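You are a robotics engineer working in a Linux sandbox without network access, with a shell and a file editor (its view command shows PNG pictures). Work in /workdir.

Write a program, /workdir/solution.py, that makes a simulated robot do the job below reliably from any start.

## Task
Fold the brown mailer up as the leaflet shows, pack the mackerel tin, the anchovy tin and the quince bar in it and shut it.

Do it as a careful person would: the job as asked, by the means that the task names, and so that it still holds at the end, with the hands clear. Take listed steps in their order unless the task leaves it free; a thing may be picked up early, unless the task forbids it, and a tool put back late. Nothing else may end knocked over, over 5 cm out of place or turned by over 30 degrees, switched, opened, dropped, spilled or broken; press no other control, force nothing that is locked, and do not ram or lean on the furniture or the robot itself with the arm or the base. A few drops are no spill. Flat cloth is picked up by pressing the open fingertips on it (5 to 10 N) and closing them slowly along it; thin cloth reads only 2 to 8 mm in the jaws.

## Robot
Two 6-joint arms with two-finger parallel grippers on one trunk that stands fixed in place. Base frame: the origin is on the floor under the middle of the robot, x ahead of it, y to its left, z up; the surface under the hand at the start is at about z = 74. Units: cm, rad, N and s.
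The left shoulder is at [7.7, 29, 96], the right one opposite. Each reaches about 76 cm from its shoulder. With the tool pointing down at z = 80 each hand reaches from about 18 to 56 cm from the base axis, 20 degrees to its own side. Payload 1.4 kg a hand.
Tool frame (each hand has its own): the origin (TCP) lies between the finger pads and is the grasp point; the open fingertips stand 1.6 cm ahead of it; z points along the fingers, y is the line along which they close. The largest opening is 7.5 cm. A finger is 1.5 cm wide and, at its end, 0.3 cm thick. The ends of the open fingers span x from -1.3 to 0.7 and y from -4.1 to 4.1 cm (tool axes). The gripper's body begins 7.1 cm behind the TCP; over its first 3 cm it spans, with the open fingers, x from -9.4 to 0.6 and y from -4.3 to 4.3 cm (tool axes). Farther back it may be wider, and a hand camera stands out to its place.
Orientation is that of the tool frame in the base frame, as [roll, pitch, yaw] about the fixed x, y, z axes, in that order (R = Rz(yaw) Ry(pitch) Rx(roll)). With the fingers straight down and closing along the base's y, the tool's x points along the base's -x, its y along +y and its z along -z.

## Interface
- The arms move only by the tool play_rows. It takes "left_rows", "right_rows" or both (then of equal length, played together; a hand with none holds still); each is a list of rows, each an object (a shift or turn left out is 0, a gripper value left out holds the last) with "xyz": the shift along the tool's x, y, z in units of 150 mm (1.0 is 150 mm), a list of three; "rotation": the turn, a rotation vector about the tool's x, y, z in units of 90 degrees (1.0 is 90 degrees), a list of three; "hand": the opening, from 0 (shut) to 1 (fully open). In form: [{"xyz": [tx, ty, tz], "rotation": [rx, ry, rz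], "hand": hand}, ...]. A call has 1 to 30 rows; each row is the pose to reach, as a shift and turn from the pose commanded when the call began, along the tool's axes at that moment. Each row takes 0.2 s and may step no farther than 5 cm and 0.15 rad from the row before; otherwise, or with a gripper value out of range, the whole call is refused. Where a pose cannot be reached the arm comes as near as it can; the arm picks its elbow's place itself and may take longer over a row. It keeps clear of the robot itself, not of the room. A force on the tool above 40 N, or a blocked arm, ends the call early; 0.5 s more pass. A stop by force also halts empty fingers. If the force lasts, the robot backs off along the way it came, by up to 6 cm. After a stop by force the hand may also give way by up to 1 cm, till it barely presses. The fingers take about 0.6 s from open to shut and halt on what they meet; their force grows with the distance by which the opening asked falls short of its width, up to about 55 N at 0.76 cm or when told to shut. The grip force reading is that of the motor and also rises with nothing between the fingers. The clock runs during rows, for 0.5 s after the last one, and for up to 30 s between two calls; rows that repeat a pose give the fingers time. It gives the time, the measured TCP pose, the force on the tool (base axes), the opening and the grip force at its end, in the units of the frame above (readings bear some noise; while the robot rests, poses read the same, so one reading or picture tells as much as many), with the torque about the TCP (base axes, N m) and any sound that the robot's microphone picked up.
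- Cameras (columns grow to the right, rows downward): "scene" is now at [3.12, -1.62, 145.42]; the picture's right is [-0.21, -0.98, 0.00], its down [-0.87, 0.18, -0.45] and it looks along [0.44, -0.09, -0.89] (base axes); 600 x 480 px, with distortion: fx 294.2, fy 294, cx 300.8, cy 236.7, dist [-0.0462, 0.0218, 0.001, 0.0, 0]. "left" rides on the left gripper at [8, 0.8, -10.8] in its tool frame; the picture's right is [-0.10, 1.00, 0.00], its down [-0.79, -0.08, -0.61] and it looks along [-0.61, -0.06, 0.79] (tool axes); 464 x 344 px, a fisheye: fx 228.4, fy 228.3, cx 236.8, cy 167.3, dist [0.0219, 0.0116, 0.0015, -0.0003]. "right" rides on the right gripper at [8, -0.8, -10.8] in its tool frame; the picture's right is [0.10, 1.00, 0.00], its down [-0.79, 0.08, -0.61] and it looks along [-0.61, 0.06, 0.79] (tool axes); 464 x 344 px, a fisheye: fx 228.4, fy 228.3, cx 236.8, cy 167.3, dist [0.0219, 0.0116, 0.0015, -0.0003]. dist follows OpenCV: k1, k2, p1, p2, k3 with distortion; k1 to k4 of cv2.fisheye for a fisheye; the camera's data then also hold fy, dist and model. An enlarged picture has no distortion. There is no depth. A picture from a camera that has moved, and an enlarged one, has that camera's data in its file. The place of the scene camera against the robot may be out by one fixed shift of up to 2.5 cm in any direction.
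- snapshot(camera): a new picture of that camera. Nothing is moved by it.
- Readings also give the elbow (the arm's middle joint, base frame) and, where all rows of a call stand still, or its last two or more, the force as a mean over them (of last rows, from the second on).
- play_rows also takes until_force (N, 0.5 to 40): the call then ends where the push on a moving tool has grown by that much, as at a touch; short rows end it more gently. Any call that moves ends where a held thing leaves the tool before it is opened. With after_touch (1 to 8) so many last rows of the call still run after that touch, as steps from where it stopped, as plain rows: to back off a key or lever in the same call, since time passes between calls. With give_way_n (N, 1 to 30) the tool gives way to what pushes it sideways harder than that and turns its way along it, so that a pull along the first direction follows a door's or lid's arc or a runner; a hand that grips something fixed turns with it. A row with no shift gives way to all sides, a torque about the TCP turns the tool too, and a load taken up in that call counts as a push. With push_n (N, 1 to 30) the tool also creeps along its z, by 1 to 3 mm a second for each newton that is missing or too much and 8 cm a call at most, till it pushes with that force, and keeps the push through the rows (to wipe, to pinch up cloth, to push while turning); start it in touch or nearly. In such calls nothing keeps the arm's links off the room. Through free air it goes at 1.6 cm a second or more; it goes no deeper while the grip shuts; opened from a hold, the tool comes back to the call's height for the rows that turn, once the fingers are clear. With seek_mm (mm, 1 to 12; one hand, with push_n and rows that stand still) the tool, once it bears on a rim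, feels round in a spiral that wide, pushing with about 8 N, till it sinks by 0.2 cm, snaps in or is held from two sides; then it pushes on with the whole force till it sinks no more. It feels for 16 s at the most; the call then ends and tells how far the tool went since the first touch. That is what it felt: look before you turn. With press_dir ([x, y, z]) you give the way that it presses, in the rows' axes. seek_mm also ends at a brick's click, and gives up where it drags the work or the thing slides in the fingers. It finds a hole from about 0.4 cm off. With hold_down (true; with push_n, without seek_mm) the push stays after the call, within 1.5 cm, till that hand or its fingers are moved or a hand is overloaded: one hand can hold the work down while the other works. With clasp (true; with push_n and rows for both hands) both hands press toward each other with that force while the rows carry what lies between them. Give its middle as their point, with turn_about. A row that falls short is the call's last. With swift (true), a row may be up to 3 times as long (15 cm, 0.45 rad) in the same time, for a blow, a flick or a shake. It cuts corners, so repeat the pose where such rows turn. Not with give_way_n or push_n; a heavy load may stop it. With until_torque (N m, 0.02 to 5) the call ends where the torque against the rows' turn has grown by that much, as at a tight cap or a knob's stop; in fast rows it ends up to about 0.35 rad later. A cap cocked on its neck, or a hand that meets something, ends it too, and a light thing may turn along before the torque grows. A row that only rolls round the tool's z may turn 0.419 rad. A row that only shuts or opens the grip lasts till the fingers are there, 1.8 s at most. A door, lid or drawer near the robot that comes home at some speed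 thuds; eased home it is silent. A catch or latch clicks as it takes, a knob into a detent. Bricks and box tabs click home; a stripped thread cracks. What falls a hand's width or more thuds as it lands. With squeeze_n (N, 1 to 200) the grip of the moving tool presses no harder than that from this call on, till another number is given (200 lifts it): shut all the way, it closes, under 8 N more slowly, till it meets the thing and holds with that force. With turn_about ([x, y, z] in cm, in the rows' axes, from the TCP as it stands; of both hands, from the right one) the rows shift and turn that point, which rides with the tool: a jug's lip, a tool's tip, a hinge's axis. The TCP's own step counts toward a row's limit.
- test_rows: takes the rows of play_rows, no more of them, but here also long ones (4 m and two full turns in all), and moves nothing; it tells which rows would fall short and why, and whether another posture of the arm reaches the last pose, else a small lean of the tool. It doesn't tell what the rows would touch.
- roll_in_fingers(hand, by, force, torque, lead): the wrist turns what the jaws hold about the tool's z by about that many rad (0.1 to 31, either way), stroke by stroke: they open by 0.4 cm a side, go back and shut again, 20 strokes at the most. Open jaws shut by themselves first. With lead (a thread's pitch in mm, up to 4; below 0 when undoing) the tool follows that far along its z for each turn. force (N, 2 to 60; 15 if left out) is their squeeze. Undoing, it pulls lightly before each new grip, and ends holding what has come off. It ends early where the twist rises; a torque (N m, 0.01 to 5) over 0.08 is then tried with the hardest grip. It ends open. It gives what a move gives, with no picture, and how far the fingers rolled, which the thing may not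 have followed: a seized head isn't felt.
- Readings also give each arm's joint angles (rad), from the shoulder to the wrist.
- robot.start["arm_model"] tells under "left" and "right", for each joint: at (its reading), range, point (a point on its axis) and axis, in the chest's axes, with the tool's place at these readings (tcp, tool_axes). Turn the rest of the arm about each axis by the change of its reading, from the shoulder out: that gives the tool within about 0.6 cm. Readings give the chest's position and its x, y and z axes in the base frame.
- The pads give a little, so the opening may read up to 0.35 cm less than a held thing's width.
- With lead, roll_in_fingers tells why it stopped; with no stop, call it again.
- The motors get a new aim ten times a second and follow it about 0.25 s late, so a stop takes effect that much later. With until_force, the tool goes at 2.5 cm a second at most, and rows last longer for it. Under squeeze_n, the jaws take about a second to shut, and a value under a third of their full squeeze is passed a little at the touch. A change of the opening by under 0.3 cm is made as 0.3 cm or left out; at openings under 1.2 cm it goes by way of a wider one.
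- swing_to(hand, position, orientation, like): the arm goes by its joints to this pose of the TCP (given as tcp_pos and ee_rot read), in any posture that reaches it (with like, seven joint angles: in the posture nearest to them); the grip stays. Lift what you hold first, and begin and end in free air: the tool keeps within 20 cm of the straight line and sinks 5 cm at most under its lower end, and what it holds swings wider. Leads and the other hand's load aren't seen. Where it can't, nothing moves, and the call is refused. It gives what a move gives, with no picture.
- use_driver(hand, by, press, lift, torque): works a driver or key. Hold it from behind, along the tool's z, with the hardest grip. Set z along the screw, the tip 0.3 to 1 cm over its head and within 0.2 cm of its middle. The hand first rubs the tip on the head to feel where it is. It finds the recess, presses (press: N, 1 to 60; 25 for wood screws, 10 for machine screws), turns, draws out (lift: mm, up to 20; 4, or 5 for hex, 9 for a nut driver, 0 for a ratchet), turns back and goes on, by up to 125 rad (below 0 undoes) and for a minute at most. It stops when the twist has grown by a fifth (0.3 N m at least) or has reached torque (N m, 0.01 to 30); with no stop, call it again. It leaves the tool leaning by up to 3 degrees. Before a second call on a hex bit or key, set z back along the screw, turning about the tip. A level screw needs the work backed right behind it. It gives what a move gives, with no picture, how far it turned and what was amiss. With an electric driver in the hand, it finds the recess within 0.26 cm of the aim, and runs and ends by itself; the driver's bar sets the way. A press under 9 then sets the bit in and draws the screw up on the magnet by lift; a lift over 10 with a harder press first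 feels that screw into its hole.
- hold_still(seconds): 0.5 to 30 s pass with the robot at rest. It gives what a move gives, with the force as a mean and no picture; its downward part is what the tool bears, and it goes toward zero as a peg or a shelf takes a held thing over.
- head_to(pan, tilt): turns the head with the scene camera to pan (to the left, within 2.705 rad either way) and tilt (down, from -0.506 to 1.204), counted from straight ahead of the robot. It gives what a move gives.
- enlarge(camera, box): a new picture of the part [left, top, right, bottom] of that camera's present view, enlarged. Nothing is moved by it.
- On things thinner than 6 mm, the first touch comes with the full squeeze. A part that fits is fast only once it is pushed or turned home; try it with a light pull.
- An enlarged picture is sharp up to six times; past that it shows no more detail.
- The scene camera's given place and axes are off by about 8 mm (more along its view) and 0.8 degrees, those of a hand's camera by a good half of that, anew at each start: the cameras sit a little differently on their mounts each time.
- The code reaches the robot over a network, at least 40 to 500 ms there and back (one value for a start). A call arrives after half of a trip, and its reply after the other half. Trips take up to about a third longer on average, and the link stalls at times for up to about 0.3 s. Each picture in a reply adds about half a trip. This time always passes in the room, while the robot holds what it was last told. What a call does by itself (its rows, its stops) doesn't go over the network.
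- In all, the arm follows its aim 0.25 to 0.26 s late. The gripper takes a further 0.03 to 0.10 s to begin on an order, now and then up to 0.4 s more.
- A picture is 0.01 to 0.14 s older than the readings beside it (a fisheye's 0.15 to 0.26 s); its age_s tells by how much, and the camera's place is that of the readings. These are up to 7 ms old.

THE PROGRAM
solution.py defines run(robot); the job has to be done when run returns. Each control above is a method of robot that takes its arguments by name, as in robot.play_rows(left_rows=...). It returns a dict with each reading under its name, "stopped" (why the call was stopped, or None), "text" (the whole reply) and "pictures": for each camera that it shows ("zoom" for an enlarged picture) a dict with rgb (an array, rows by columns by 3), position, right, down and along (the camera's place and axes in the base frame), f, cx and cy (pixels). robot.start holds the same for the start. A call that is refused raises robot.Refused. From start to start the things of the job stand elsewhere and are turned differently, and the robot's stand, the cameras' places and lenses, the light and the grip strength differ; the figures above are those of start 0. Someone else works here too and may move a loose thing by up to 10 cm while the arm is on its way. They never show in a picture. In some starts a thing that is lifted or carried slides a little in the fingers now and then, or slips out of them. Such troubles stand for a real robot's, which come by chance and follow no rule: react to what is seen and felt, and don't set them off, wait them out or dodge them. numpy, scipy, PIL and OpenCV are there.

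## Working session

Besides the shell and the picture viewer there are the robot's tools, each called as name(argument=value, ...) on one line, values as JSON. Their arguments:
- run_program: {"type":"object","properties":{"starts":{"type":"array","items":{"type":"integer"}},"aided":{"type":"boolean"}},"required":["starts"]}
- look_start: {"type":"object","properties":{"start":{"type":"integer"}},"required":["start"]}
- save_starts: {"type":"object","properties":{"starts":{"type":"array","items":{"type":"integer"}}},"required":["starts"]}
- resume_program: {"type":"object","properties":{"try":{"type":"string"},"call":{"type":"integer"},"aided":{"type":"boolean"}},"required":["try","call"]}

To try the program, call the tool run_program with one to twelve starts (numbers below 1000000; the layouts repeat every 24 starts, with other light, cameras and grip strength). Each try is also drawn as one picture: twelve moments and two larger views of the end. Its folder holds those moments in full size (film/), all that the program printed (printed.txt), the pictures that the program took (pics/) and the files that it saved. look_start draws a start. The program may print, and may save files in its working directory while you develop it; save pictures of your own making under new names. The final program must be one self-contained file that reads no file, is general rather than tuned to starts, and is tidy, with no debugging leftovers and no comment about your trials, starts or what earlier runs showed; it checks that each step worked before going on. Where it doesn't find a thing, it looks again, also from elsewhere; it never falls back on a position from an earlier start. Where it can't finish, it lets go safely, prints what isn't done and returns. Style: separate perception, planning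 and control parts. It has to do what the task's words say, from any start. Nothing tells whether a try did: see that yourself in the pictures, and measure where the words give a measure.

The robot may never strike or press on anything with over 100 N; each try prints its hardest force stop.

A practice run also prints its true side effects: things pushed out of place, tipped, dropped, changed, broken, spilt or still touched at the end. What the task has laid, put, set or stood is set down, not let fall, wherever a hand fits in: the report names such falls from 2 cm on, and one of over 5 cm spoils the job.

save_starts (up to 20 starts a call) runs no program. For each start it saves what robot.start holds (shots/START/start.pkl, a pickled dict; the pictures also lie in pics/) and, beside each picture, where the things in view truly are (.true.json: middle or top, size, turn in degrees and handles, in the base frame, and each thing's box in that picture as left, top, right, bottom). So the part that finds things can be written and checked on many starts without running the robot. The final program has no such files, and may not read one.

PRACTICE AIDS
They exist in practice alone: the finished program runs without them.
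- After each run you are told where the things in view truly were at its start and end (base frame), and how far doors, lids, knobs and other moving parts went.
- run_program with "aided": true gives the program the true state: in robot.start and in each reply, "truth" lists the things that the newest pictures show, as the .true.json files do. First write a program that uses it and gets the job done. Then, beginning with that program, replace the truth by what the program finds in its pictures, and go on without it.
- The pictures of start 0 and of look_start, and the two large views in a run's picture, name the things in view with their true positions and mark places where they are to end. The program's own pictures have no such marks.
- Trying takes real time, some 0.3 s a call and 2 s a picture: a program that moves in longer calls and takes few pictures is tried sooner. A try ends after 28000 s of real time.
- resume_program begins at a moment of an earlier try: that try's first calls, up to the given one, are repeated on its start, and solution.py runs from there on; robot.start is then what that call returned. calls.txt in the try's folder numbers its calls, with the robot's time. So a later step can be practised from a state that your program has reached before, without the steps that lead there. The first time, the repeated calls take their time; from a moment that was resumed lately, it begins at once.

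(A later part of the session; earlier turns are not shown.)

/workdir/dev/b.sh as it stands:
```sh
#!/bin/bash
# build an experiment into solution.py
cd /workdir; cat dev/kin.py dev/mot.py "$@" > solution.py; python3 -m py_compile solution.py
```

```bash
cd /workdir; cat src/4_arms.py; cat src/b.sh; cat dev/sim.py
```

```text
# ======================================================================================
# Control
# ======================================================================================

class Arms:
    """Plays moves. The joints are springs, so a force is had by commanding past the aim."""

    ROW_SHIFT, ROW_TURN, ROWS_A_CALL = 4.8, 8.3, 30

    def __init__(self, robot):
        self.robot = robot
        self.readings = robot.start
        self.errors = {hand: ArmErrors(hand) for hand in SIDE}
        self.commanded = {hand: self.read_pose(hand) for hand in SIDE}
        self.aims = {hand: self.present_aim(hand) for hand in SIDE}
        self.clicks = 0

    def call(self, name, **arguments):
        try:
            reply = getattr(self.robot, name)(**arguments)
        except self.robot.Refused as refusal:
            raise Mishap(f'{name} was refused: {refusal}') from refusal
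        if 'left_tcp_pos' in reply:
            self.readings = reply
        self.clicks += str(reply.get('heard')).count('click')
        return reply

    def read_pose(self, hand):
        return (np.array(self.readings[f'{hand}_tcp_pos'], float),
                Rotation.from_euler('xyz', self.readings[f'{hand}_ee_rot']).as_matrix())

    def joints(self, hand):
        joints = inverse_kinematics(hand, *self.read_pose(hand))
        return np.delete(self.readings[f'{hand}_joint angles'], 2) if joints is None else joints

    def opening(self, hand):
        return self.readings[f'{hand}_grip_width']

    def present_aim(self, hand):
        position, rotation = self.errors[hand].true_pose(self.joints(hand))
        return Aim(position + rotation @ FINGERTIP, rotation)

    def joints_for(self, hand, aim):
        """The joint angles to command for an aim."""
        errors = self.errors[hand]
        joints = errors.joints_for(aim.position, aim.rotation)
        if joint_margin(joints) < -0.2:
            raise Mishap(f'the {hand} hand cannot reach {np.round(aim.point, 1)}')
        axes, points, _, _ = joint_chain(hand, joints + errors.offsets)
        give = np.cross(axes, aim.point - errors.shift - points) @ aim.force / JOINT_STIFFNESS
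        return np.clip(joints + give, JOINT_LOW + 0.01, JOINT_HIGH - 0.01)

    def command_for(self, hand, aim):
        return forward_kinematics(hand, self.joints_for(hand, aim))

    @staticmethod
    def rows_needed(starts, ends, shift, turn):
        return max([1] + [math.ceil(max(np.linalg.norm(end[0] - starts[hand][0]) / shift,
                                        np.linalg.norm(turn_vector(starts[hand][1].T @ end[1])) / turn))
                          for hand, end in ends.items()])

    def swing(self, hand, aim):
        joints = self.joints_for(hand, aim)
        position, rotation = forward_kinematics(hand, joints)
        reply = self.call('swing_to', hand=hand, position=position.tolist(), like=np.insert(joints, 2, 0).tolist(),
                          orientation=Rotation.from_matrix(rotation).as_euler('xyz').tolist())
        self.commanded[hand], self.aims[hand] = (position, rotation), aim
        self.check(reply, [hand])

    def check(self, reply, hands):
        if reply['stopped'] or 'out of reach' in reply['text']:
            for hand in hands:
                self.commanded[hand], self.aims[hand] = self.read_pose(hand), self.present_aim(hand)
            raise Mishap(reply['stopped'] or 'a hand fell short of its aim')

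    def rows_of(self, move):
        """A move cut into rows, each an aim for every hand that takes part."""
        rows, last = [], self.aims
        for index in range(max(map(len, move.paths.values()))):
            goals = {hand: path[min(index, len(path) - 1)] for hand, path in move.paths.items()}
            count = self.rows_needed(*({hand: self.command_for(hand, aims[hand]) for hand in goals} for aims in (last, goals)),
                                     move.step, move.turn)
            rows += [{hand: last[hand].toward(goal, row / count) for hand, goal in goals.items()}
                     for row in range(1, count + 1)]
            last = goals
        return rows + rows[-1:] * move.wait

    def play_some(self, rows, squeeze):
        """Plays as many of the rows as one call takes, and gives the rest."""
        hands, poses, used = list(rows[0]), [self.commanded], [0]
        while used[-1] < len(rows) and len(poses) <= self.ROWS_A_CALL:
            goals = {hand: self.command_for(hand, aim) for hand, aim in rows[used[-1]].items()}
            count = self.rows_needed(poses[-1], goals, self.ROW_SHIFT, self.ROW_TURN)
            steps = {hand: Aim(*poses[-1][hand]).toward(Aim(*goal), 1 / count) for hand, goal in goals.items()}
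            poses.append({hand: (step.point, step.rotation, rows[used[-1]][hand].opening) for hand, step in steps.items()})
            used.append(used[-1] + (count == 1))
        arguments = {f'{hand}_rows': [self.as_row(hand, *pose[hand]) for pose in poses[1:]] for hand in hands}
        if squeeze:
            arguments['squeeze_n'] = squeeze
        reply = self.call('play_rows', **arguments)
        if 'left the tool' in str(reply['stopped']) and len(hands) == 1 and 0.1 < self.opening(hands[0]) < 3.5:
            # Card that gives way between the fingers stops the call, too.
            self.commanded[hands[0]] = self.read_pose(hands[0])
            stopped_in = next((int(word) for word in reply['stopped'].split() if word.isdigit()), 1)
            return rows[used[min(stopped_in, len(used)) - 1]:]
        self.check(reply, hands)
        for hand in hands:
            self.commanded[hand], self.aims[hand] = poses[-1][hand][:2], rows[max(used[-1] - 1, 0)][hand]
        return rows[used[-1]:]

    def play(self, move):
        rows = self.rows_of(move)
        for _ in range(len(rows) + 3):
            rows = rows and self.play_some(rows, move.squeeze)
        if rows:
            raise Mishap('a move keeps being stopped')
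        if move.holds:
            name, least, most = move.holds
            hand = next(iter(move.paths))
            if not least <= self.opening(hand) <= most:
                raise Mishap(f'the {hand} fingers stand {self.opening(hand)} cm apart, which does not fit the {name}')

    def run(self, *plans):
        for move in itertools.chain(*plans):
            self.play(move)

    def withdraw(self):
        """Lets go, backs off along the fingers and takes both hands to rest."""
        for hand in sorted(SIDE, key=lambda hand: -self.present_aim(hand).point[2]):
            here = self.aims[hand] = self.present_aim(hand)
            if np.linalg.norm(here.point - rest_aim(hand).point) > 3:
                opening = min(self.opening(hand) + 1.5, FULL_OPENING) if self.opening(hand) > 0.1 else 0
                clear = here.drawn_back(8)
                for plan in (plan_let_go(hand, here, opening, 8), [Move({hand: [clear.shifted((0, 10 * SIDE[hand], 3))]}, 3)]):
                    try:
                        self.run(plan)
                    except Mishap as mishap:
                        print(f'While backing off: {mishap}')
            self.swing(hand, rest_aim(hand))


#!/bin/bash
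cd /workdir; cat src/[0-9]_*.py "$@" > solution.py; python3 -m py_compile solution.py
"""Local MuJoCo copy of the cell (approximate). Robot(seed,pose,angles) emulates the robot interface."""
import sys,math,json,copy,numpy as np,mujoco,cv2
from scipy.spatial import ConvexHull
exec(open('/workdir/dev/kin.py').read()); exec(open('/workdir/dev/model.py').read())
TRUE={'front':'front wall','back':'back wall','lid':'lid','flap':'tuck flap'}
for s_ in('left','right'): TRUE.update({s_+' front ear':s_+' front ear',s_+' back ear':s_+' back ear',s_+' wing':s_+' lid wing',s_+' outer':s_+' outer wall',s_+' top':s_+' wall top',s_+' inner':s_+' inner wall'})
ITEMS={'mackerel tin':((10,5.4,2),.13,(40,140,60)),'anchovy tin':((10,4.6,1.8),.07,(200,50,40)),'quince bar':((9.6,4.4,1.8),.09,(220,190,40))}
def v(a,k=.01): return ' '.join(f'{x*k:.6g}' for x in np.ravel(a))
def layout(n):
    out={}
    for cam in('scene','left','right'):
        d=json.load(open(f'/workdir/shots/{n%24}/pics/000_{cam}.true.json')); 
        for t in (d if isinstance(d,list) else d['things']):
            if t['name'] in ITEMS or t['name']=='brown mailer': out[t['name']]=(*t['centre'][:2],t['yaw'])
    for k,p in (('mackerel tin',(60,45,20)),('anchovy tin',(40,48,70)),('quince bar',(45,-45,0))): out.setdefault(k,p)
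    return out
def collision_outline(n):
    o=np.array(PANELS[n][3],float)
    if n.endswith(('outer','top')): o[:,1]=np.clip(o[:,1],-6.55,6.55)
    if n.endswith('ear'): o[:,1]=np.sign(o[:,1])*np.maximum(abs(o[:,1]),6.75)
    if n.endswith('outer'): o[:,0]=np.sign(o[:,0])*np.where(abs(o[:,0])<11,10.16,abs(o[:,0])-.1)
    if n.endswith('inner'): o[:,0]=np.sign(o[:,0])*np.clip(abs(o[:,0]),17.4,23.42)
    if n=='base': o[:,0]=np.clip(o[:,0],-9.9,9.9)
    if n in('front','back'): o[:,1]=np.sign(o[:,1])*np.minimum(abs(o[:,1]),12.6)
    return o
def build(rng,mu):
    assets=[]; act=[]
    def mesh(name,pts): assets.append(f'<mesh name="{name}" vertex="{v(pts)}"/>'); return f'type="mesh" mesh="{name}" name="{name}"'
    def panel(n):
        par,pt,ax,_=PANELS[n]; o=collision_outline(n)-pt; pp=PANELS[par][1] if par else (0,0)
        j='<freejoint name="box"/>' if not par else f'<joint name="{n}" axis="{ax[0]} {ax[1]} 0" armature="3e-5" damping="{.00025*hinge_len(n)}" solreffriction=".004 1" solimpfriction=".999 .9999 .001" range="-175 178" solreflimit=".004 1" solimplimit=".99 .999 .001"/>'
        g=mesh(n,[(x,y,z) for x,y in o for z in(-.149,.149)])
        return f'<body name="{n}" pos="{v([pt[0]-pp[0],pt[1]-pp[1],0])}">{j}<geom {g} density="170" friction=".45" rgba=".8 .63 .42 1"/>'+''.join(panel(c) for c in PANELS if PANELS[c][0]==n)+'</body>'
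    def arm(h):
        s=SIDE[h]; c=2 if s>0 else 4; G=f'contype="{c}" conaffinity="1" rgba=".3 .3 .32 1"'; fr=np.array([.5,1,1,.09,.09,.09])*rng.uniform(.8,1.25,6)
        J=lambda i,ax,ref=0:f'<joint name="{h}{i}" axis="{v(ax,1)}" ref="{ref}" armature="{.03 if i<3 else .003}" damping="{5 if i<3 else .7}" frictionloss="{fr[i]}" solreffriction=".004 1" solimpfriction=".999 .9999 .001"/>'
        for i in range(6): act.append(f'<position name="{h}{i}" joint="{h}{i}" kp="{80 if i<3 else 10}"/>')
        F=''
        for k in(1,-1):
            tip=[(.5,0,1.6),(-.6,0,1.6),(.5,.25,1.6),(-.6,.25,1.6),(.6,0,-1.4),(-3.5,0,-1.4),(.6,.75,-1.4),(-3.5,.5,-1.4)]
            mid=[(.6,0,-1.4),(-3.5,0,-1.4),(.6,.75,-1.4),(-3.5,.5,-1.4),(.6,0.1,-5.6),(.6,2.3,-5.6),(-7.5,.1,-5.6),(-7.5,1.6,-5.6)]
            F+=f'<body name="{h}f{k}" gravcomp="1"><joint name="{h}f{k}" type="slide" axis="0 {k} 0" range="0 .0376" armature="1" damping="150"/>'
            for nm,P in(('tip',tip),('mid',mid)): F+=f'<geom {mesh(f"{h} {nm}{k}",np.array(P)*[1,k,1])} {G} mass=".02" friction="{mu}" priority="1"/>'
            F+=f'<geom name="{h} root{k}" type="box" pos="{v([-4.35,k*1.25,-6.35])}" size="{v([4.95,1.15,.75])}" {G} mass=".02"/></body>'
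        act.append(f'<position name="{h}g" joint="{h}f1" kp="29000" forcerange="-110 110"/>')
        return f'''<body pos="{v([6,30*s,96])}" gravcomp="1">{J(0,[0,0,-s])}<geom size=".03" mass=".5" contype="0" conaffinity="0" group="3"/>
<body pos=".02 0 0" gravcomp="1">{J(1,[0,1,0])}<geom name="{h} upper" type="capsule" fromto="0 0 0 0 0 .264" size=".03" mass="1.2" {G}/>
<body pos="0 0 .264" gravcomp="1">{J(2,[0,1,0])}<geom name="{h} fore" type="capsule" fromto="-.06 0 .025 -.06 0 .215" size=".033" mass="1" {G}/>
<body pos="{v([-FORE*math.sin(FORE_BEND),0,FORE*math.cos(FORE_BEND)])}" gravcomp="1">{J(3,[0,1,0])}<geom name="{h} wrist" size=".045" mass=".3" {G}/><geom name="{h} link" type="capsule" fromto="-.029 0 0 -.041 0 .074" size=".028" mass=".1" {G}/><geom name="{h} knob" type="capsule" fromto="-.009 0 .087 -.069 0 .087" size=".031" mass=".1" {G}/>
<body pos="0 0 {WRIST/100}" gravcomp="1">{J(4,[-s,0,0],90)}<geom size=".02" mass=".3" contype="0" conaffinity="0" group="3"/>
<body gravcomp="1">{J(5,[0,0,-s])}<geom size=".02" mass=".1" contype="0" conaffinity="0" group="3"/><body name="{h}" pos="{v([CRANK,0,HAND])}" quat="1 0 0 .001" gravcomp="1">
<geom name="{h} body" type="box" pos="{v([-4.4,0,-8.15])}" size="{v([4.7,4.3,1.05])}" mass=".2" {G}/><geom name="{h} motor" type="cylinder" fromto="{v([-4.4,0,-9.2,-4.4,0,-18])}" size=".029" mass=".3" {G}/>
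<geom name="{h} cam" type="box" pos="{v([8,.8*s,-10.8])}" size=".012 .012 .012" mass=".02" {G}/><geom name="{h} stalk" type="capsule" fromto="{v([8,.8*s,-10.8,-1,0,-11.3])}" size=".007" mass=".02" {G}/>{F}'''+'</body>'*7
    W=panel('base')+arm('left')+arm('right')
    for n,(sz,m,col) in ITEMS.items(): W+=f'<body name="{n}"><freejoint name="{n}"/><geom name="{n}" type="box" size="{v(sz,.005)}" mass="{m}" friction=".45" rgba="{v(col,1/255)} 1"/></body>'
    return f'''<mujoco><option timestep=".002" integrator="implicitfast" cone="elliptic" impratio="10"><flag multiccd="enable"/></option>
<default><geom solref=".004 1" solimp=".99 .999 .0003"/></default><asset>{''.join(assets)}</asset><worldbody>
<geom name="table" type="plane" pos="0 0 .74" size="2 2 .1" friction=".5" group="3"/><geom name="plate" type="box" pos="0 0 .87" size=".208 .5 .004" group="3"/>{W}</worldbody>
<equality>{''.join(f'<joint joint1="{h}f1" joint2="{h}f-1" solref=".004 1" solimp=".99 .999 .001"/>' for h in SIDE)}</equality><actuator>{''.join(act)}</actuator></mujoco>'''
def hinge_len(n): return 20 if n in('front','back') else 18 if n in('lid','flap') else 5.8 if n.endswith('ear') else 11.7 if n.endswith('wing') else 13.1 if n.endswith('top') else 12.3 if n.endswith('inner') else 12.8
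class Robot:
    local=True; gap=.5
    class Refused(Exception): pass
    def __init__(s,seed=0,pose=None,bent={},err=1.,items=None,latched=()):
        rng=s.rng=np.random.default_rng(seed); s.mu=rng.uniform(.6,.9) if err else .7
        s.m=m=mujoco.MjModel.from_xml_string(build(rng,s.mu)); s.d=d=mujoco.MjData(m); s.err={}
        for h in SIDE:
            e=rng.normal(0,.2,3)*err; r=unit(rng.normal(size=3))*math.radians(rng.uniform(2,5))*err; s.err[h]=(e,r)
            m.body(h).pos[:]+=e/100; m.body(h).quat[:]=np.roll(Rot.from_rotvec(r).as_quat(),1)
        L=layout(seed); L.update(items or {})
        if pose is not None: L['brown mailer']=pose
        for n,p in L.items():
            a=math.radians(p[2])/2; d.joint('box' if n=='brown mailer' else n).qpos[:]=[p[0]/100,p[1]/100,.74+(ITEMS[n][0][2]/200+sum(p[3:])/100 if n in ITEMS else .0015),math.cos(a),0,0,math.sin(a)]
        s.N=list(TRUE); s.ji=np.array([m.joint(n).id for n in s.N]); s.qi=m.jnt_qposadr[s.ji]; s.di=m.jnt_dofadr[s.ji]
        s.len=np.array([hinge_len(n) for n in s.N])*(rng.uniform(.8,1.25) if err else 1)
        s.keep=np.array([.58 if PANELS[n][2][0] else .52 for n in s.N])+(rng.uniform(-.02,.02) if err else 0)
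        s.hi=np.zeros(len(s.N)); s.lo=s.hi.copy(); s.set=s.hi.copy(); s.latched=set(latched); s.sound=''
        for n,(top,now) in bent.items(): i=s.N.index(n); s.hi[i]=max(top,0); s.lo[i]=min(top,0); s.set[i]=np.sign(top)*s.keep[i]*(abs(top)-11); d.qpos[s.qi[i]]=math.radians(now)
        s.qa={h:np.array([m.joint(f'{h}{i}').qposadr[0] for i in range(6)]) for h in SIDE}; s.ca={h:m.actuator(h+'0').id for h in SIDE}
        s.cmd={h:(np.array([28,32*SIDE[h],97.]),frame([0,0,-1],[-1,0,0])) for h in SIDE}; s.q={h:ik(h,*s.cmd[h]) for h in SIDE}; s.g={h:1. for h in SIDE}
        for h in SIDE:
            d.qpos[s.qa[h]]=s.q[h]; d.ctrl[s.ca[h]+6]=.0375
            for k in(1,-1): d.joint(f'{h}f{k}').qpos=.0375
        s.hits={}; s.frames=[]; s.worst=0; s.run(.5); s.start=s.reply()
    def creases(s):
        m=s.m; a=np.degrees(s.d.qpos[s.qi]); s.hi=np.maximum(s.hi,a); s.lo=np.minimum(s.lo,a)
        top=np.maximum(np.maximum(s.hi,-s.lo),11); el=top-s.keep*(top-11); s.set=np.clip(s.set,a-el,a+el)
        M=s.len*(1.+.3*np.exp(-(top-11)/25))/100; k=M/np.radians(el); ref=s.set.copy()
        for h in SIDE:
            i=[s.N.index(f'{h} {p}') for p in('outer','top','inner')]
            if h not in s.latched and abs(a[i[0]]-90)<5 and a[i[1]]>70 and abs(a[i].sum()-270)<5: s.latched.add(h); s.sound='heard: click, click'
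            if h in s.latched: k[i]=3; ref[i]=(89.6,80.5,99)
        m.jnt_stiffness[s.ji]=k; m.qpos_spring[s.qi]=np.radians(ref); m.dof_frictionloss[s.di]=s.len*.0011
    def force(s,h):
        q=s.d.qpos[s.qa[h]]; J=lever(h,q,fk(h,q)[0])/100; A=np.hstack([J,chain(h,q)[0]])
        return -np.linalg.solve(A,np.array([80,80,80,10,10,10])*(s.d.ctrl[s.ca[h]:s.ca[h]+6]-q)-np.array([5,5,5,.7,.7,.7])*s.d.qvel[s.m.jnt_dofadr[[s.m.joint(f'{h}{i}').id for i in range(6)]]])[:3]
    def run(s,T,to={},g={}):
        n=max(1,round(T/.02)); q0=dict(s.q); d=s.d
        s.g.update(g)
        for i in range(1,n+1):
            for h in SIDE:
                c=s.ca[h]; d.ctrl[c:c+6]=q0[h]+(to.get(h,q0[h])-q0[h])*i/n; d.ctrl[c+6]+=min(.00125,max(-.00125,(s.g[h]*.0375 if s.g[h]>0 else -.003)-d.ctrl[c+6]))
            s.creases(); mujoco.mj_step(s.m,d,10)
        s.q.update(to); f=np.zeros(6); now={}
        for i,c in enumerate(d.contact):
            a,b=s.m.geom(c.geom1),s.m.geom(c.geom2)
            if a.name=='table' and b.contype[0]==1: continue
            mujoco.mj_contactForce(s.m,d,i,f); k=tuple(x.name for x in sorted((a,b),key=lambda x:-x.contype[0])); now[k]=now.get(k,0)+f[0]
        s.now=now
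        for k,x in now.items(): s.hits[k]=max(s.hits.get(k,0),x)
    def angles(s): return dict(zip(s.N,np.degrees(s.d.qpos[s.qi])))
    def place(s,n):
        b=s.d.body(n); return b.xpos*100,b.xmat.reshape(3,3).copy()
    def reply(s,text='',stopped=None):
        r={'text':text+'\n'+s.sound,'stopped':stopped,'clock':s.d.time,'truth':[],'pictures':{'scene':dict(position=np.array([3,0,145.]),along=np.array([.44,0,-.89]),right=np.array([0,-1,0]),down=np.array([-.89,0,-.44]),f=294,cx=300,cy=240)}}; s.sound=''
        for n in ['base',*ITEMS]:
            p,R=s.place(n); r['truth'].append({'name':'brown mailer' if n=='base' else n,'centre':list(p),'yaw':math.degrees(math.atan2(R[1,0],R[0,0])),'tilt':round(math.degrees(math.acos(min(1,R[2,2]))))})
        r['truth']+=[{'name':TRUE[n],'now':a} for n,a in s.angles().items()]
        for h in SIDE:
            p,R=fk(h,s.d.qpos[s.qa[h]]); r[h+'_tcp_pos']=list(p); r[h+'_ee_rot']=list(Rot.from_matrix(R).as_euler('xyz')); r[h+'_force']=list(s.force(h))
            r[h+'_grip_width']=round(max(0,s.d.joint(h+'f1').qpos[0]*200-.03),2); r[h+'_grasp_force']=abs(s.d.actuator(h+'g').force[0])/2
        return r
    def play_rows(s,squeeze_n=None,**k):
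        rows={h:k[h+'_rows'] for h in SIDE if h+'_rows' in k}; p0=dict(s.cmd); text=''; plan=[]; g=dict(s.g); cmd=dict(s.cmd)
        for i in range(len(next(iter(rows.values())))):
            to={}; new=dict(cmd); why=''
            for h,w in rows.items():
                p,R=p0[h]; w=w[i]; new[h]=(p+R@np.array(w['xyz'])*15,R@Rot.from_rotvec(np.array(w['rotation'])*np.pi/2).as_matrix()); g[h]=w.get('hand',g[h])
                b=rows[h][i-1] if i else {'xyz':[0]*3,'rotation':[0]*3}
                if np.linalg.norm(np.subtract(w['xyz'],b['xyz']))*15>5 or (Rot.from_rotvec(np.array(b['rotation'])*np.pi/2).inv()*Rot.from_rotvec(np.array(w['rotation'])*np.pi/2)).magnitude()>.15 or not 0<=g[h]<=1: raise s.Refused(f'row {i} too long')
                to[h]=ik(h,*new[h])
                if to[h] is None or (to[h]<Q_LO-.01).any() or (to[h]>Q_HI+.01).any(): why=f'{h} hand out of reach row {i} {new[h][0].round(1)} {None if to[h] is None else to[h].round(2)}'
            if not why:
                sp=[arm_spheres(h,*new[h],g[h]) for h in SIDE]
                if arm_gap(*sp)<s.gap: why=f'hand out of reach row {i}: would meet the other arm'
                if min(map(plate_gap,sp))<.5: why=f'hand out of reach row {i}: would meet the plate'
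            if why: text=text or why; to={}
            else: cmd=new
            plan.append((to,dict(g),cmd))
        for h in rows:
            if squeeze_n: s.m.actuator(h+'g').forcerange[:]=(-2*min(55,squeeze_n),110)
        for to,g,cmd in plan:
            still=all(abs(q-s.q[h]).max()<1e-6 for h,q in to.items()); dg=max(abs(g[h]-s.g[h]) for h in SIDE)
            s.run(max(.2,.6*dg+.1) if still else .2,to,g); s.cmd=cmd; f=max(np.linalg.norm(s.force(h)) for h in rows); s.worst=max(s.worst,f)
            if f>40: s.run(.5); return s.reply(text,f'force {f:.0f}')
        s.run(.3); return s.reply(text)
    def swing_to(s,hand,position,orientation,**k):
        c=(np.array(position),Rot.from_euler('xyz',orientation).as_matrix()); q=ik(hand,*c)
        if q is None: raise s.Refused('swing')
        s.run(2,{hand:q}); s.cmd[hand]=c; s.run(.3); return s.reply()
    def hold_still(s,seconds): s.run(seconds); return s.reply()
    def snapshot(s,**k): return s.reply()
    enlarge=head_to=snapshot
    def touched(s,least=.3,now=False):
        H=s.now if now else s.hits; sh=lambda n:n.replace('left ','l.').replace('right ','r.')
        t=' '.join(f'{sh(a)}>{sh(b)}:{f:.0f}' for (a,b),f in H.items() if f>least and (now or (s.m.geom(a).contype[0]>1 and 'tip' not in a and 'mid' not in a))); s.hits={}; return t
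    def view(s,tag='',az=200,el=35,at=None,scale=9,size=(400,320)):
        m,d=s.m,s.d; at=s.place('base')[0]+[0,0,6] if at is None else np.array(at,float); az,el=math.radians(az),math.radians(el)
        w=np.array([math.cos(az)*math.cos(el),math.sin(az)*math.cos(el),math.sin(el)]); r=np.array([-math.sin(az),math.cos(az),0]); C=np.array([r,-np.cross(w,r),w])
        im=np.full((size[1],size[0],3),225,np.uint8); Z=np.full(im.shape[:2],-1e9); ID=np.zeros(im.shape[:2],np.int16); light=unit([.3,-.5,.8])
        for i in range(m.ngeom):
            if m.geom_group[i]==3 or m.geom(i).name.endswith(('upper','fore')): continue
            t,z=m.geom_type[i],m.geom_size[i]; ring=np.array([(math.cos(a),math.sin(a),0) for a in np.arange(10)*math.pi/5])
            if t==7: k=m.geom_dataid[i]; P=m.mesh_vert[m.mesh_vertadr[k]:][:m.mesh_vertnum[k]]
            elif t==6: P=np.array([(a,b,c) for a in(1,-1) for b in(1,-1) for c in(1,-1)])*z
            elif t==5: P=np.vstack([ring*z[0]+[0,0,k*z[1]] for k in(1,-1)])
            else: P=np.vstack([ring*z[0]*c+[0,0,k*((z[1] if t==3 else 0)+z[0]*e)] for k in(1,-1) for c,e in((1,.01),(.7,.7),(.1,1))])
            P=((P@d.geom_xmat[i].reshape(3,3).T+d.geom_xpos[i])*100-at)@C.T*scale+[size[0]/2,size[1]/2,0]; H=ConvexHull(P)
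            for f,e in zip(H.simplices,H.equations):
                if e[2]<.02: continue
                k=np.zeros(Z.shape,np.uint8); cv2.fillConvexPoly(k,(P[f,:2]*16).astype(np.int32),1,shift=4); y,x=np.nonzero(k)
                zz=np.clip(-(e[0]*x+e[1]*y+e[3])/e[2],P[f,2].min(),P[f,2].max()); o=zz>Z[y,x]; y,x=y[o],x[o]; Z[y,x]=zz[o]; ID[y,x]=i; im[y,x]=np.clip(m.geom_rgba[i,:3]*(190+110*(e[:3]@light)),0,255)
        im[1:,1:][(ID[1:,1:]!=ID[:-1,1:])|(ID[1:,1:]!=ID[1:,:-1])]=30
        cv2.putText(im,str(tag),(3,14),0,.5,(0,0,200)); s.frames.append(im)
    def film(s,path='/workdir/tmp/m.png',cols=4):
        F=s.frames+[s.frames[0]*0]*(-len(s.frames)%cols); cv2.imwrite(path,np.vstack([np.hstack(F[i:i+cols]) for i in range(0,len(F),cols)])[...,::-1])
```

```bash
cd /workdir; grep -n "as_row" src/*.py; cat dev/mot.py dev/util.py; ls dev tmp | head -150 | tr '\n' ' '; ls runs | tail -8; ls runs/081*
```

```text
src/4_arms.py:97:        arguments = {f'{hand}_rows': [self.as_row(hand, *pose[hand]) for pose in poses[1:]] for hand in hands}
TIP = np.array([0.0, 0.0, 1.6])
KP = np.array([80, 80, 80, 10, 10, 10.0])
FRICTION = np.array([.5, 1.0, 1.0, .09, .09, .09])
class Aim:
    """A point of the tool (off) at a place, with an orientation, pushing with force F."""
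    def __init__(s, pt, R, F=(0, 0, 0), g=None, off=TIP):
        s.pt, s.R, s.F, s.g, s.off = np.array(pt, float), R, np.array(F, float), g, np.array(off, float)
    @property
    def p(s): return s.pt - s.R @ s.off
    def but(s, **k):
        d = dict(pt=s.pt, R=s.R, F=s.F, g=None, off=s.off); d.update(k); return Aim(**d)
    def toward(s, o, t):
        a = s.p + s.R @ o.off
        R = s.R @ Rot.from_rotvec(t * Rot.from_matrix(s.R.T @ o.R).as_rotvec()).as_matrix()
        return Aim(a + t * (o.pt - a), R, s.F + t * (o.F - s.F), o.g, o.off)
    def command(s, h):
        q = ik(h, s.p, s.R)
        if q is None or not s.F.any(): return s.p, s.R
        return fk(h, q + lever(h, q, s.pt) @ s.F / 100 / KP)
def turn_between(A, B): return np.linalg.norm(Rot.from_matrix(A.T @ B).as_rotvec())
class Arms:
    def __init__(self, robot):
        self.robot = robot; self.r = robot.start; self.n = self.clicks = 0; self.log = []
        self.cmd = {h: self.meas(h) for h in SIDE}
        self.aim = {h: Aim(self.tip(h), self.meas(h)[1]) for h in SIDE}
        self.T = {}; self.keep(self.r)
    def keep(self, r):
        if 'left_tcp_pos' in r: self.r = r
        for t in r.get('truth') or []: self.T[t['name'].replace('brown mailer ', '')] = t
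        return r
    def call(self, name, **k):
        self.n += 1
        r = self.keep(getattr(self.robot, name)(**k))
        self.clicks += r['text'].count('click')
        for l in r['text'].split('\n'):
            if l and not l.startswith(('left_', 'right_', 'chest', 'head', 'clock', 'taken', 'stopped in', 'stops so')) and 'joints allow' not in l and 'times; it' not in l: print('  #', self.n, l[:170])
        return r
    def meas(self, h):
        return np.array(self.r[h + '_tcp_pos'], float), Rot.from_euler('xyz', self.r[h + '_ee_rot']).as_matrix()
    def tip(self, h, off=TIP):
        p, R = self.meas(h); return p + R @ off
    def push(self, h):
        q = ik(h, *self.meas(h)); qc = ik(h, *self.cmd[h])
        if q is None or qc is None: return np.zeros(3)
        J = lever(h, q, self.tip(h, self.aim[h].off)) / 100
        return np.linalg.lstsq(J / FRICTION[:, None], KP * (qc - q) / FRICTION, rcond=None)[0]
    def swing(self, h, a):
        q = ik(h, a.p, a.R); k = {}
        if q is not None: k['like'] = [float(v) for v in np.insert(q, 2, 0.0)]
        r = self.call('swing_to', hand=h, position=[float(v) for v in a.p], orientation=[float(v) for v in Rot.from_matrix(a.R).as_euler('xyz')], **k)
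        self.cmd[h] = (a.p, a.R); self.aim[h] = a
        if r['stopped']: raise RuntimeError('swing')
        return r
    def move(self, step=2.0, turn=0.12, hold=0, **kw):
        paths = {h: kw.pop(h) for h in SIDE if h in kw}
        paths = {h: v if isinstance(v, list) else [v] for h, v in paths.items()}
        n = max(len(v) for v in paths.values())
        rows = {h: [] for h in paths}; cur = {h: self.aim[h] for h in paths}
        for i in range(n):
            tg = {h: v[min(i, len(v) - 1)] for h, v in paths.items()}; m = 1
            for h in paths:
                a, b = cur[h].command(h), tg[h].command(h)
                m = max(m, math.ceil(max(np.linalg.norm(a[0] - b[0]) / step, turn_between(a[1], b[1]) / turn) - 1e-6))
            for h in paths:
                rows[h] += [cur[h].toward(tg[h], j / m) for j in range(1, m + 1)]; cur[h] = tg[h]
        for h in paths: rows[h] += [rows[h][-1]] * hold
        todo = [{h: (*rows[h][i].command(h), rows[h][i].g, rows[h][i]) for h in paths} for i in range(len(rows[h]))]
        while todo:
            m = max(max(np.linalg.norm(w[0] - self.cmd[h][0]) / 4.9, turn_between(w[1], self.cmd[h][1]) / .147) for h, w in todo[0].items())
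            if m > 1:
                todo.insert(0, {h: ((w[0] + self.cmd[h][0]) / 2, Rot.from_matrix([w[1], self.cmd[h][1]]).mean().as_matrix(), *w[2:]) for h, w in todo[0].items()}); continue
            n = 1
            while n < min(30, len(todo)) and all(np.linalg.norm(w[0] - todo[n - 1][h][0]) < 4.9 and turn_between(w[1], todo[n - 1][h][1]) < .147 for h, w in todo[n].items()): n += 1
            args = {}
            for h in paths:
                p0, R0 = self.cmd[h]; out = []
                for w in todo[:n]:
                    p, R, g, _ = w[h]
                    if margin(h, p, R) < -0.01: print('  !reach', h, p.round(1), None if ik(h, p, R) is None else ik(h, p, R).round(2))
                    row = {'xyz': (R0.T @ (p - p0) / 15).tolist(), 'rotation': (Rot.from_matrix(R0.T @ R).as_rotvec() / (math.pi / 2)).tolist()}
                    if g is not None: row['hand'] = float(g)
                    out.append(row)
                args[h + '_rows'] = out
            r = self.call('play_rows', **args, **kw)
            if r['stopped'] and 'left the tool' in r['stopped']:
                n = int(r['stopped'].split()[3])
                for h in paths: self.aim[h] = todo[n - 1][h][3]; self.cmd[h] = self.meas(h)
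                todo = todo[n - 1:]; continue
            for h in paths: self.aim[h] = todo[n - 1][h][3]; self.cmd[h] = todo[n - 1][h][:2]
            todo = todo[n:]
            if 'out of reach' in r['text'] or r['stopped']: raise RuntimeError(str(r['stopped']))
        return r
np.set_printoptions(precision=2, suppress=True, linewidth=200)
np.set_printoptions(precision=2, suppress=True, linewidth=200)
import pickle, os, json
def proj(p,P):
    d=np.asarray(P)-p['position']; z=d@p['along']
    return np.array([p['f']*(d@p['right'])/z+p['cx'],p['f']*(d@p['down'])/z+p['cy']])
AB={'front wall':'F','back wall':'B','lid':'Ld','tuck flap':'Tk','left front ear':'lfe','left back ear':'lbe','right front ear':'rfe','right back ear':'rbe','left outer wall':'lo','left wall top':'lt','left inner wall':'li','right outer wall':'ro','right wall top':'rt','right inner wall':'ri','left lid wing':'lw','right lid wing':'rw'}
def vs(v,n=1): return ','.join(f'{x:.{n}f}' for x in v)
LAST={}
def st(A,tag='',hands=()):
    m=A.T['brown mailer']; B=Box(A); s=f"{A.n} {tag} "; now=np.array([*m['centre'],m['yaw']/4,m['tilt']/4])
    if abs(now-LAST.get('box',0)).max()>.29: LAST['box']=now; s+=f"box {vs(m['centre'])} {m['yaw']:.0f} t{m['tilt']} "
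    for n,a in AB.items():
        if n in A.T and abs(A.T[n]['now']-LAST.get(n,0))>1.5: LAST[n]=A.T[n]['now']; s+=f"{a}={LAST[n]:.0f} "
    for h in hands:
        s+=f" |{h[0]} {vs(B.loc(A.tip(h,A.aim[h].off)))} F {vs(B.R.T@A.push(h))}"
        if .02<A.r[h+'_grip_width']<7.3: s+=f" w{A.r[h+'_grip_width']}"
    if getattr(type(A.robot),'local',0):
        s+='  '+A.robot.touched()
        if FILM: A.robot.view(f'{A.n} {tag}'[:30],**FILM)
    print(s)
FILM={}
def lean(tilt,toward,xdir):
    """tool pointing down, its body leaning by tilt deg toward heading 'toward' (deg); camera side at heading xdir"""
    t=np.radians(toward); x=np.radians(xdir)
    return rot([-math.sin(t),math.cos(t),0],np.radians(tilt))@frame([0,0,-1],[math.cos(x),math.sin(x),0])
def zoom(A,P,w=70):
    sc=A.sc; c=proj(sc,P)
    return A.call('enlarge',camera='scene',box=[int(c[0]-w),int(c[1]-w*.8),int(c[0]+w),int(c[1]+w*.8)])
def snap(A): A.sc=A.call('snapshot',camera='scene')['pictures']['scene']
def park(A):
    A.swing('left',Aim([25,45,98],lean(0,0,180))); A.swing('right',Aim([25,-45,98],lean(0,0,180))); snap(A)
FLIP=np.diag([1,-1,1.])
class Box:
    """mailer frame; m=-1 mirrors X (and swaps the hands)"""
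    def __init__(s,A,m=1,pose=None):
        if pose is None: t=A.T['brown mailer']; pose=(*t['centre'][:2],t['yaw'])
        s.pose=np.array(pose,float); s.yaw=pose[2]; s.m=m
        s.R=rot([0,0,1],math.radians(s.yaw))@np.diag([m,1,1.]); s.c=np.array([*pose[:2],74.0])
        s.L,s.Rt=('left','right') if m>0 else ('right','left'); s.T=np.eye(3) if m>0 else FLIP
    def P(s,X,Y,Z): return s.c+s.R@np.array([X,Y,Z],float)
    def aim(s,pt,R,F=(0,0,0),g=None,off=TIP): return Aim(s.P(*pt),s.R@R@s.T,s.R@np.array(F,float),g,s.T@np.array(off,float))
    def loc(s,p): return s.R.T@(p-s.c)
    def at(s,A,h): return s.loc(A.tip(h,A.aim[h].off))
def gaps(A):
    S={h:arm_spheres(h,*A.cmd[h],A.r[h+'_grip_width']/7.5) for h in SIDE}
    return round(arm_gap(S['left'],S['right']),1),round(plate_gap(S['left']),1),round(plate_gap(S['right']),1)
def RX(d): return rot([1,0,0],math.radians(d))
def RY(d): return rot([0,1,0],math.radians(d))
def RZ(d): return rot([0,0,1],math.radians(d))
def cs(a): return math.cos(math.radians(a)),math.sin(math.radians(a))
def hz(A,h,off,w=40):
    """zoom of the hand camera about a tool point"""
    s=-SIDE[h]*-1
    pos=np.array([8,.8*s,-10.8]); ri=unit([-.10*s,1,0]); al=unit([-.61,-.06*s,.79]); dn=np.cross(al,ri)
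    d=np.array(off,float)-pos; x,y,z=d@ri,d@dn,d@al; r=math.hypot(x,y); th=math.atan2(r,z)
    u,v=236.8+228.4*th*x/r,167.3+228.4*th*y/r
    return A.call('enlarge',camera=h,box=[int(u-w),int(v-w*.75),int(u+w),int(v+w*.75)])
def ck(A,name):
    if type(A.robot).__name__=='M' or hasattr(type(A.robot),'local'): return
    pickle.dump({k:(v if k!='aim' else {h:a.__dict__ for h,a in v.items()}) for k,v in A.__dict__.items() if k in('n','cmd','aim','T','sc','mem')},open(f'ck_{name}.pkl','wb')); print('CK',name,A.n)
def load(A,run,name):
    d=pickle.load(open(f'/workdir/runs/{run}/ck_{name}.pkl','rb'))
    for h,a in d.pop('aim').items(): A.aim[h]=Aim(**a)
    A.__dict__.update(d)
    if 'left_tcp_pos' not in A.robot.start: A.call('hold_still',seconds=.5)
dev: b.sh e1.py e2.py e3.py e4.py e5.py kin.py mock.py model.py mont.py mot.py s1.py s2.py s3.py s4.py sim.py util.py view.py  tmp: 082_start23.pkl 082_start34.pkl 082_start5.pkl a.png c1.py c2.py c3.py c4.py c5.py c6.py fitc.py geo.py idk.py lay.py leaf.png m.png m0.png m1.png o0 plate.py rect.png rect.py rect2.py summ.py t.py t1.py t2.py t3.py top.py 077_start23
078_start23
079_start23
080_start23
081_start23
082_start23
082_start34
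082_start5
calls.txt
ck_packed.pkl
ck_wing-1.pkl
ck_wing1.pkl
film
film.png
pics
printed.txt
solution.py
```

```bash
cd /workdir; cat tmp/t3.py; cat tmp/c6.py; cat tmp/lay.py; python3 tmp/lay.py; grep -h "left the tool" runs/08*/printed.txt runs/07*/printed.txt | sort | uniq -c | head
```

```text
import sys,time; sys.path[:0]=['/workdir','/workdir/dev']
import sim,solution; from solution import *
b={'front':(160,88),'back':(160,88)}; b.update({f'{s} {e} ear':(165,90) for s in SIDE for e in('front','back')}); b.update({f'{s} {e}':(100,90) for s in SIDE for e in('outer','top','inner')})
r=sim.Robot(int(sys.argv[1]),(39,0,-90),b,err=float(sys.argv[2]),items={'mackerel tin':(39.4,3.3,0,.3),'anchovy tin':(39.4,-3.5,0,.3),'quince bar':(39.4,3.3,0,2.3)},latched=SIDE); A=Arms(r); t=time.time()
snap(A); FILM.update(az=245,el=20,scale=8,size=(300,260),at=(38,0,85))
try: shut(A)
except Exception as e: print(repr(e))
r.frames=r.frames[-18:]; r.film(cols=6)
import sys,pickle,time; sys.path[:0]=['/workdir']
from solution import *
np.set_printoptions(precision=2,suppress=True,linewidth=200)
for run in sys.argv[1:]:
    D=pickle.load(open(f'runs/{run}/cal.pkl','rb')); t=D['truth']['brown mailer']; t0=time.time()
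    v=View(D['scene']); m=locate_blank(v); z=View(D['zoom']); pl,sh=camera_over_blank(z,m,z.place); print(m.pose,t['centre'],t['yaw'],sh,time.time()-t0)
    S={h:[] for h in SIDE}; o=[]
    for h,p,r,_ in D['shots']:
        w=View(p); pos,R=np.array(r[h+'_tcp_pos']),Rotation.from_euler('xyz',r[h+'_ee_rot']).as_matrix()
        seen,share=camera_over_blank(w,m,swivel_onto_blank(w,m)); o.append(round(float(share),2))
        if share>.3: S[h].append(Sighting(w,inverse_kinematics(h,pos,R),mount_of(w,pos,R),seen))
    print(sorted(o)[::4],time.time()-t0)
    E=[]
    for W in(0,1): fit_arm_errors(S,m.pose,W); print('tips',fit_arm_errors.t)
    for k in (0,1):
        e,pose=fit_arm_errors({h:s[k::2] for h,s in S.items()},m.pose); E.append(e) #(pose,*[(np.degrees(a.offsets),a.shift,a.camera[:3]) for a in e.values()],time.time()-t0)
    print('split diff',[np.abs([E[0][h].true_pose(s.joints)[0]-E[1][h].true_pose(s.joints)[0] for s in S[h]]).max(0) for h in SIDE])
import sys,pickle,json; sys.path[:0]=['/workdir/dev']
from sim import *
ims=[]
for n in range(24):
    L={}
    for cam in('scene','left','right'):
        d=json.load(open(f'/workdir/shots/{n}/pics/000_{cam}.true.json'))
        for t in (d if isinstance(d,list) else d['things']):
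            if t['name'] in ITEMS or t['name']=='brown mailer': L[t['name']]=(*t['centre'][:2],t['yaw'])
    print(n,' '.join(f"{k[0]}:{v[0]:.0f},{v[1]:.0f},{v[2]:.0f}"+(f"(d{math.hypot(v[0]-6,abs(v[1])-30):.0f})" if k in ITEMS else '') for k,v in sorted(L.items(),key=lambda k:'bmaq'.index(k[0][0]))))
    p=pickle.load(open(f'/workdir/shots/{n}/start.pkl','rb'))['pictures']['scene']; k=2.0
    Y,X=np.meshgrid(75-np.arange(300)/k,100-np.arange(180)/k); P=np.stack([X,Y,X*0+74],-1)-p['position']
    z=P@p['along']; a,b=P@p['right']/z,P@p['down']/z; r2=a*a+b*b; g=1+p['dist'][0]*r2+p['dist'][1]*r2*r2
    im=cv2.remap(p['rgb'],(p['f']*a*g+p['cx']).astype('f4'),(p['f']*b*g+p['cy']).astype('f4'),1)
    x,y,yaw=L['brown mailer']; R=rot([0,0,1],math.radians(yaw))[:2,:2]
    for nm,pn in PANELS.items():
        o=np.array(pn[3])@R.T+[x,y]; cv2.polylines(im,[np.stack([(75-o[:,1])*k,(100-o[:,0])*k],1).astype(np.int32)],True,(255,255,0) if nm=='front' else (120,60,0))
    cv2.putText(im,str(n),(3,14),0,.5,(255,0,0),2); ims.append(im)
cv2.imwrite('/workdir/tmp/m.png',np.vstack([np.hstack(ims[i:i+6]) for i in range(0,24,6)])[...,::-1])
0 b:42,2,-140 m:50,32,-24(d44) a:36,24,-176(d31) q:38,-49,59(d37)
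1 b:55,-10,62 m:49,32,-111(d43) a:51,19,150(d46) q:40,-64,80(d48)
2 b:46,16,-152 m:62,40,116(d57) a:47,51,-124(d46) q:44,-32,-51(d38)
3 b:43,-7,-1 m:51,42,24(d46) a:37,34,171(d31) q:49,-32,-57(d43)
4 b:41,2,-90 m:31,48,-151(d31) a:63,26,11(d57) q:46,-37,110(d40)
5 b:40,-12,-98 m:60,15,-54(d56) a:42,22,-57(d37) q:49,-50,161(d47)
6 b:38,3,-98 m:33,40,178(d28) a:62,25,-158(d57) q:32,-33,-61(d27)
7 b:43,3,-58 m:55,35,-45(d49) a:30,49,98(d30) q:42,-28,-51(d36)
8 b:44,6,-47 m:53,53,-80(d52) a:66,40,6(d61) q:58,-36,4(d53)
9 b:51,-1,128 m:74,9,-155(d71) a:47,28,113(d41) q:53,-44,29(d49)
10 b:44,6,172 m:65,37,-129(d59) a:38,30,-65(d32) q:44,-41,-121(d39)
11 b:48,3,-147 m:50,32,148(d44) a:64,36,128(d58) q:40,-20,61(d35)
12 b:50,-9,9 m:61,25,82(d55) a:38,38,178(d32) q:40,-42,-79(d36)
13 b:49,5,-173 m:52,34,-98(d46) a:30,42,-60(d27) q:38,-33,41(d32)
14 b:40,8,-51 m:51,43,-78(d47) a:36,39,57(d31) q:42,-27,-54(d36)
15 b:40,6,-94 m:36,42,137(d32) a:53,39,-65(d48) q:60,-16,51(d55)
16 b:46,-7,74 m:65,44,-81(d61) a:45,28,-33(d39) q:47,-37,-74(d41)
17 b:39,-6,-131 m:69,30,-154(d63) a:37,20,46(d33) q:51,-40,-132(d46)
18 b:39,2,-79 m:62,30,-73(d56) a:45,39,-103(d40) q:35,-30,-10(d29)
19 b:41,-3,-115 m:36,35,35(d31) a:54,23,-69(d49) q:52,-42,-101(d47)
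20 b:38,6,-111 m:41,43,139(d38) a:31,32,-8(d25) q:54,-20,-65(d49)
21 b:39,13,-90 m:55,34,148(d49) a:42,45,-150(d39) q:55,-18,168(d50)
22 b:35,9,-97 m:57,32,109(d51) a:45,50,-91(d44) q:38,-35,-4(d33)
23 b:44,2,170 m:63,33,96(d57) a:47,37,-20(d42) q:52,-31,93(d46)
      1    NEW {'stopped in row 2 (right hand)': 'the held thing left the tool; the commanded pose is now the measured one'} ['clock: 282.8', "right joints allow a turn about the tool's z of: [1.396, -0.349]", 'stopped in row 2 (right hand): the held thing left the tool; the commanded pose is now the measured one']
      1    NEW {'stopped in row 3 (right hand)': 'the held thing left the tool; the commanded pose is now the measured one'} ['clock: 283.6', "right joints allow a turn about the tool's z of: [1.396, -0.349]", 'stopped in row 3 (right hand): the held thing left the tool; the commanded pose is now the measured one']
      2   # left the tool 2
      1   # left the tool 3
      2   # left the tool 5
      2   # left the tool 6
      1 RuntimeError: stopped in row 4 (right hand): the held thing left the tool; the commanded pose is now the measured one
```

```bash
cd /workdir; grep -n "^def " dev/s[1-4].py | cut -c1-110; for r in 067 073 080; do echo "== $r"; sed -n '/^def run/,$p' runs/${r}_start23/solution.py; done; sed -n '/^def turn/,/^def [a-z]/p' dev/s1.py | head -40
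```

```text
dev/s1.py:2:def wrap(a): return (a+180)%360-180
dev/s1.py:3:def reaching(h,p,least=12):
dev/s1.py:7:def plan_stroke(pose,goal):
dev/s1.py:25:def drag(A,goal):
dev/s1.py:40:def press(A,B,h,XY,R,N=20,above=7):
dev/s1.py:47:def lift_off(A,h,up=6):
dev/s1.py:62:def edge_lift(A,h,V,length,top,N=8,T=1.5,skew=1,dbg=0):
dev/s1.py:75:def front_wall(A,skip=0):
dev/s1.py:92:def back_wall(A):
dev/s1.py:108:def pinch_front(A,h,xdir,X):
dev/s1.py:115:def carry(A,h,B,goal,keep=False):
dev/s1.py:120:def turn_box(A):
dev/s2.py:1:def ear(A,m,end,top=175):
dev/s2.py:11:def ears(A,m):
dev/s2.py:15:def stroke_ear(A,m,end,stay=False):
dev/s3.py:1:def side_aim(B,X,z,tl,F=(0,0),g=None,off=TIP,Y=-1,back=20):
dev/s3.py:3:def let_go(A,h):
dev/s3.py:5:def roll2(A,m,r=3.6):
dev/s3.py:20:def lock(A,m):
dev/s3.py:28:def tilt_under(A,m,X=-4):
dev/s4.py:3:def home(A,*hands): A.move(**{h:Aim([30,30*SIDE[h],92],lean(0,0,180)) for h in hands or SIDE},step
dev/s4.py:4:def grasp_aim(h,x,y,yaw):
dev/s4.py:7:def fetch(A,h,name):
dev/s4.py:12:def pick(A,name):
dev/s4.py:22:def pack(A,name,X,floor):
dev/s4.py:29:def hold_front(A,m,X=-2.5):
dev/s4.py:33:def wing(A,m,stay=False):
dev/s4.py:45:def tuck(A):
dev/s4.py:68:def shut(A):
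== 067
def run(robot):
    A=Arms(robot); load(A,'066_start23','front')
    carry(A,'left',Box(A),(38,7,180),True); snap(A); back_wall(A); ck(A,'back'); snap(A); turn_box(A); ck(A,'turned')
    ears(A,-1); lift_off(A,'right',12); ck(A,'ears1'); A.move(right=Aim([35,-22,90],lean(0,0,180)),step=4); snap(A)
    ears(A,1); ck(A,'ears2')
== 073
def run(robot):
    A=Arms(robot); load(A,'072_start23','str'); snap(A); st(A,'start',['left'])
    tilt_under(A,1); snap(A)
    roll2(A,1); ck(A,'shut'); let_go(A,'right'); snap(A); st(A,'end'); zoom(A,Box(A).P(7,0,3),50)
== 080
def run(robot):
    A=Arms(robot); load(A,'072_start23','str'); snap(A); lift_off(A,'left',12); sides(A)
def turn_box(A):
    h='left'; B,V,arc,a0=pinch_front(A,h,0,2.5)
    snap(A); carry(A,h,Box(A),(39,3,-120)); snap(A)
    A.move(left=Aim([30,33,92],lean(0,0,180)),step=4)
    h='right'; A.move(right=Aim([30,-20,90],lean(0,0,-120)),step=4); B,V,arc,a0=pinch_front(A,h,0,3); carry(A,h,B,(39,0,-90))
    A.move(right=Aim([30,-25,92],lean(0,0,180)),step=4); snap(A); st(A,'turned'); zoom(A,Box(A).P(0,0,5),90)
```

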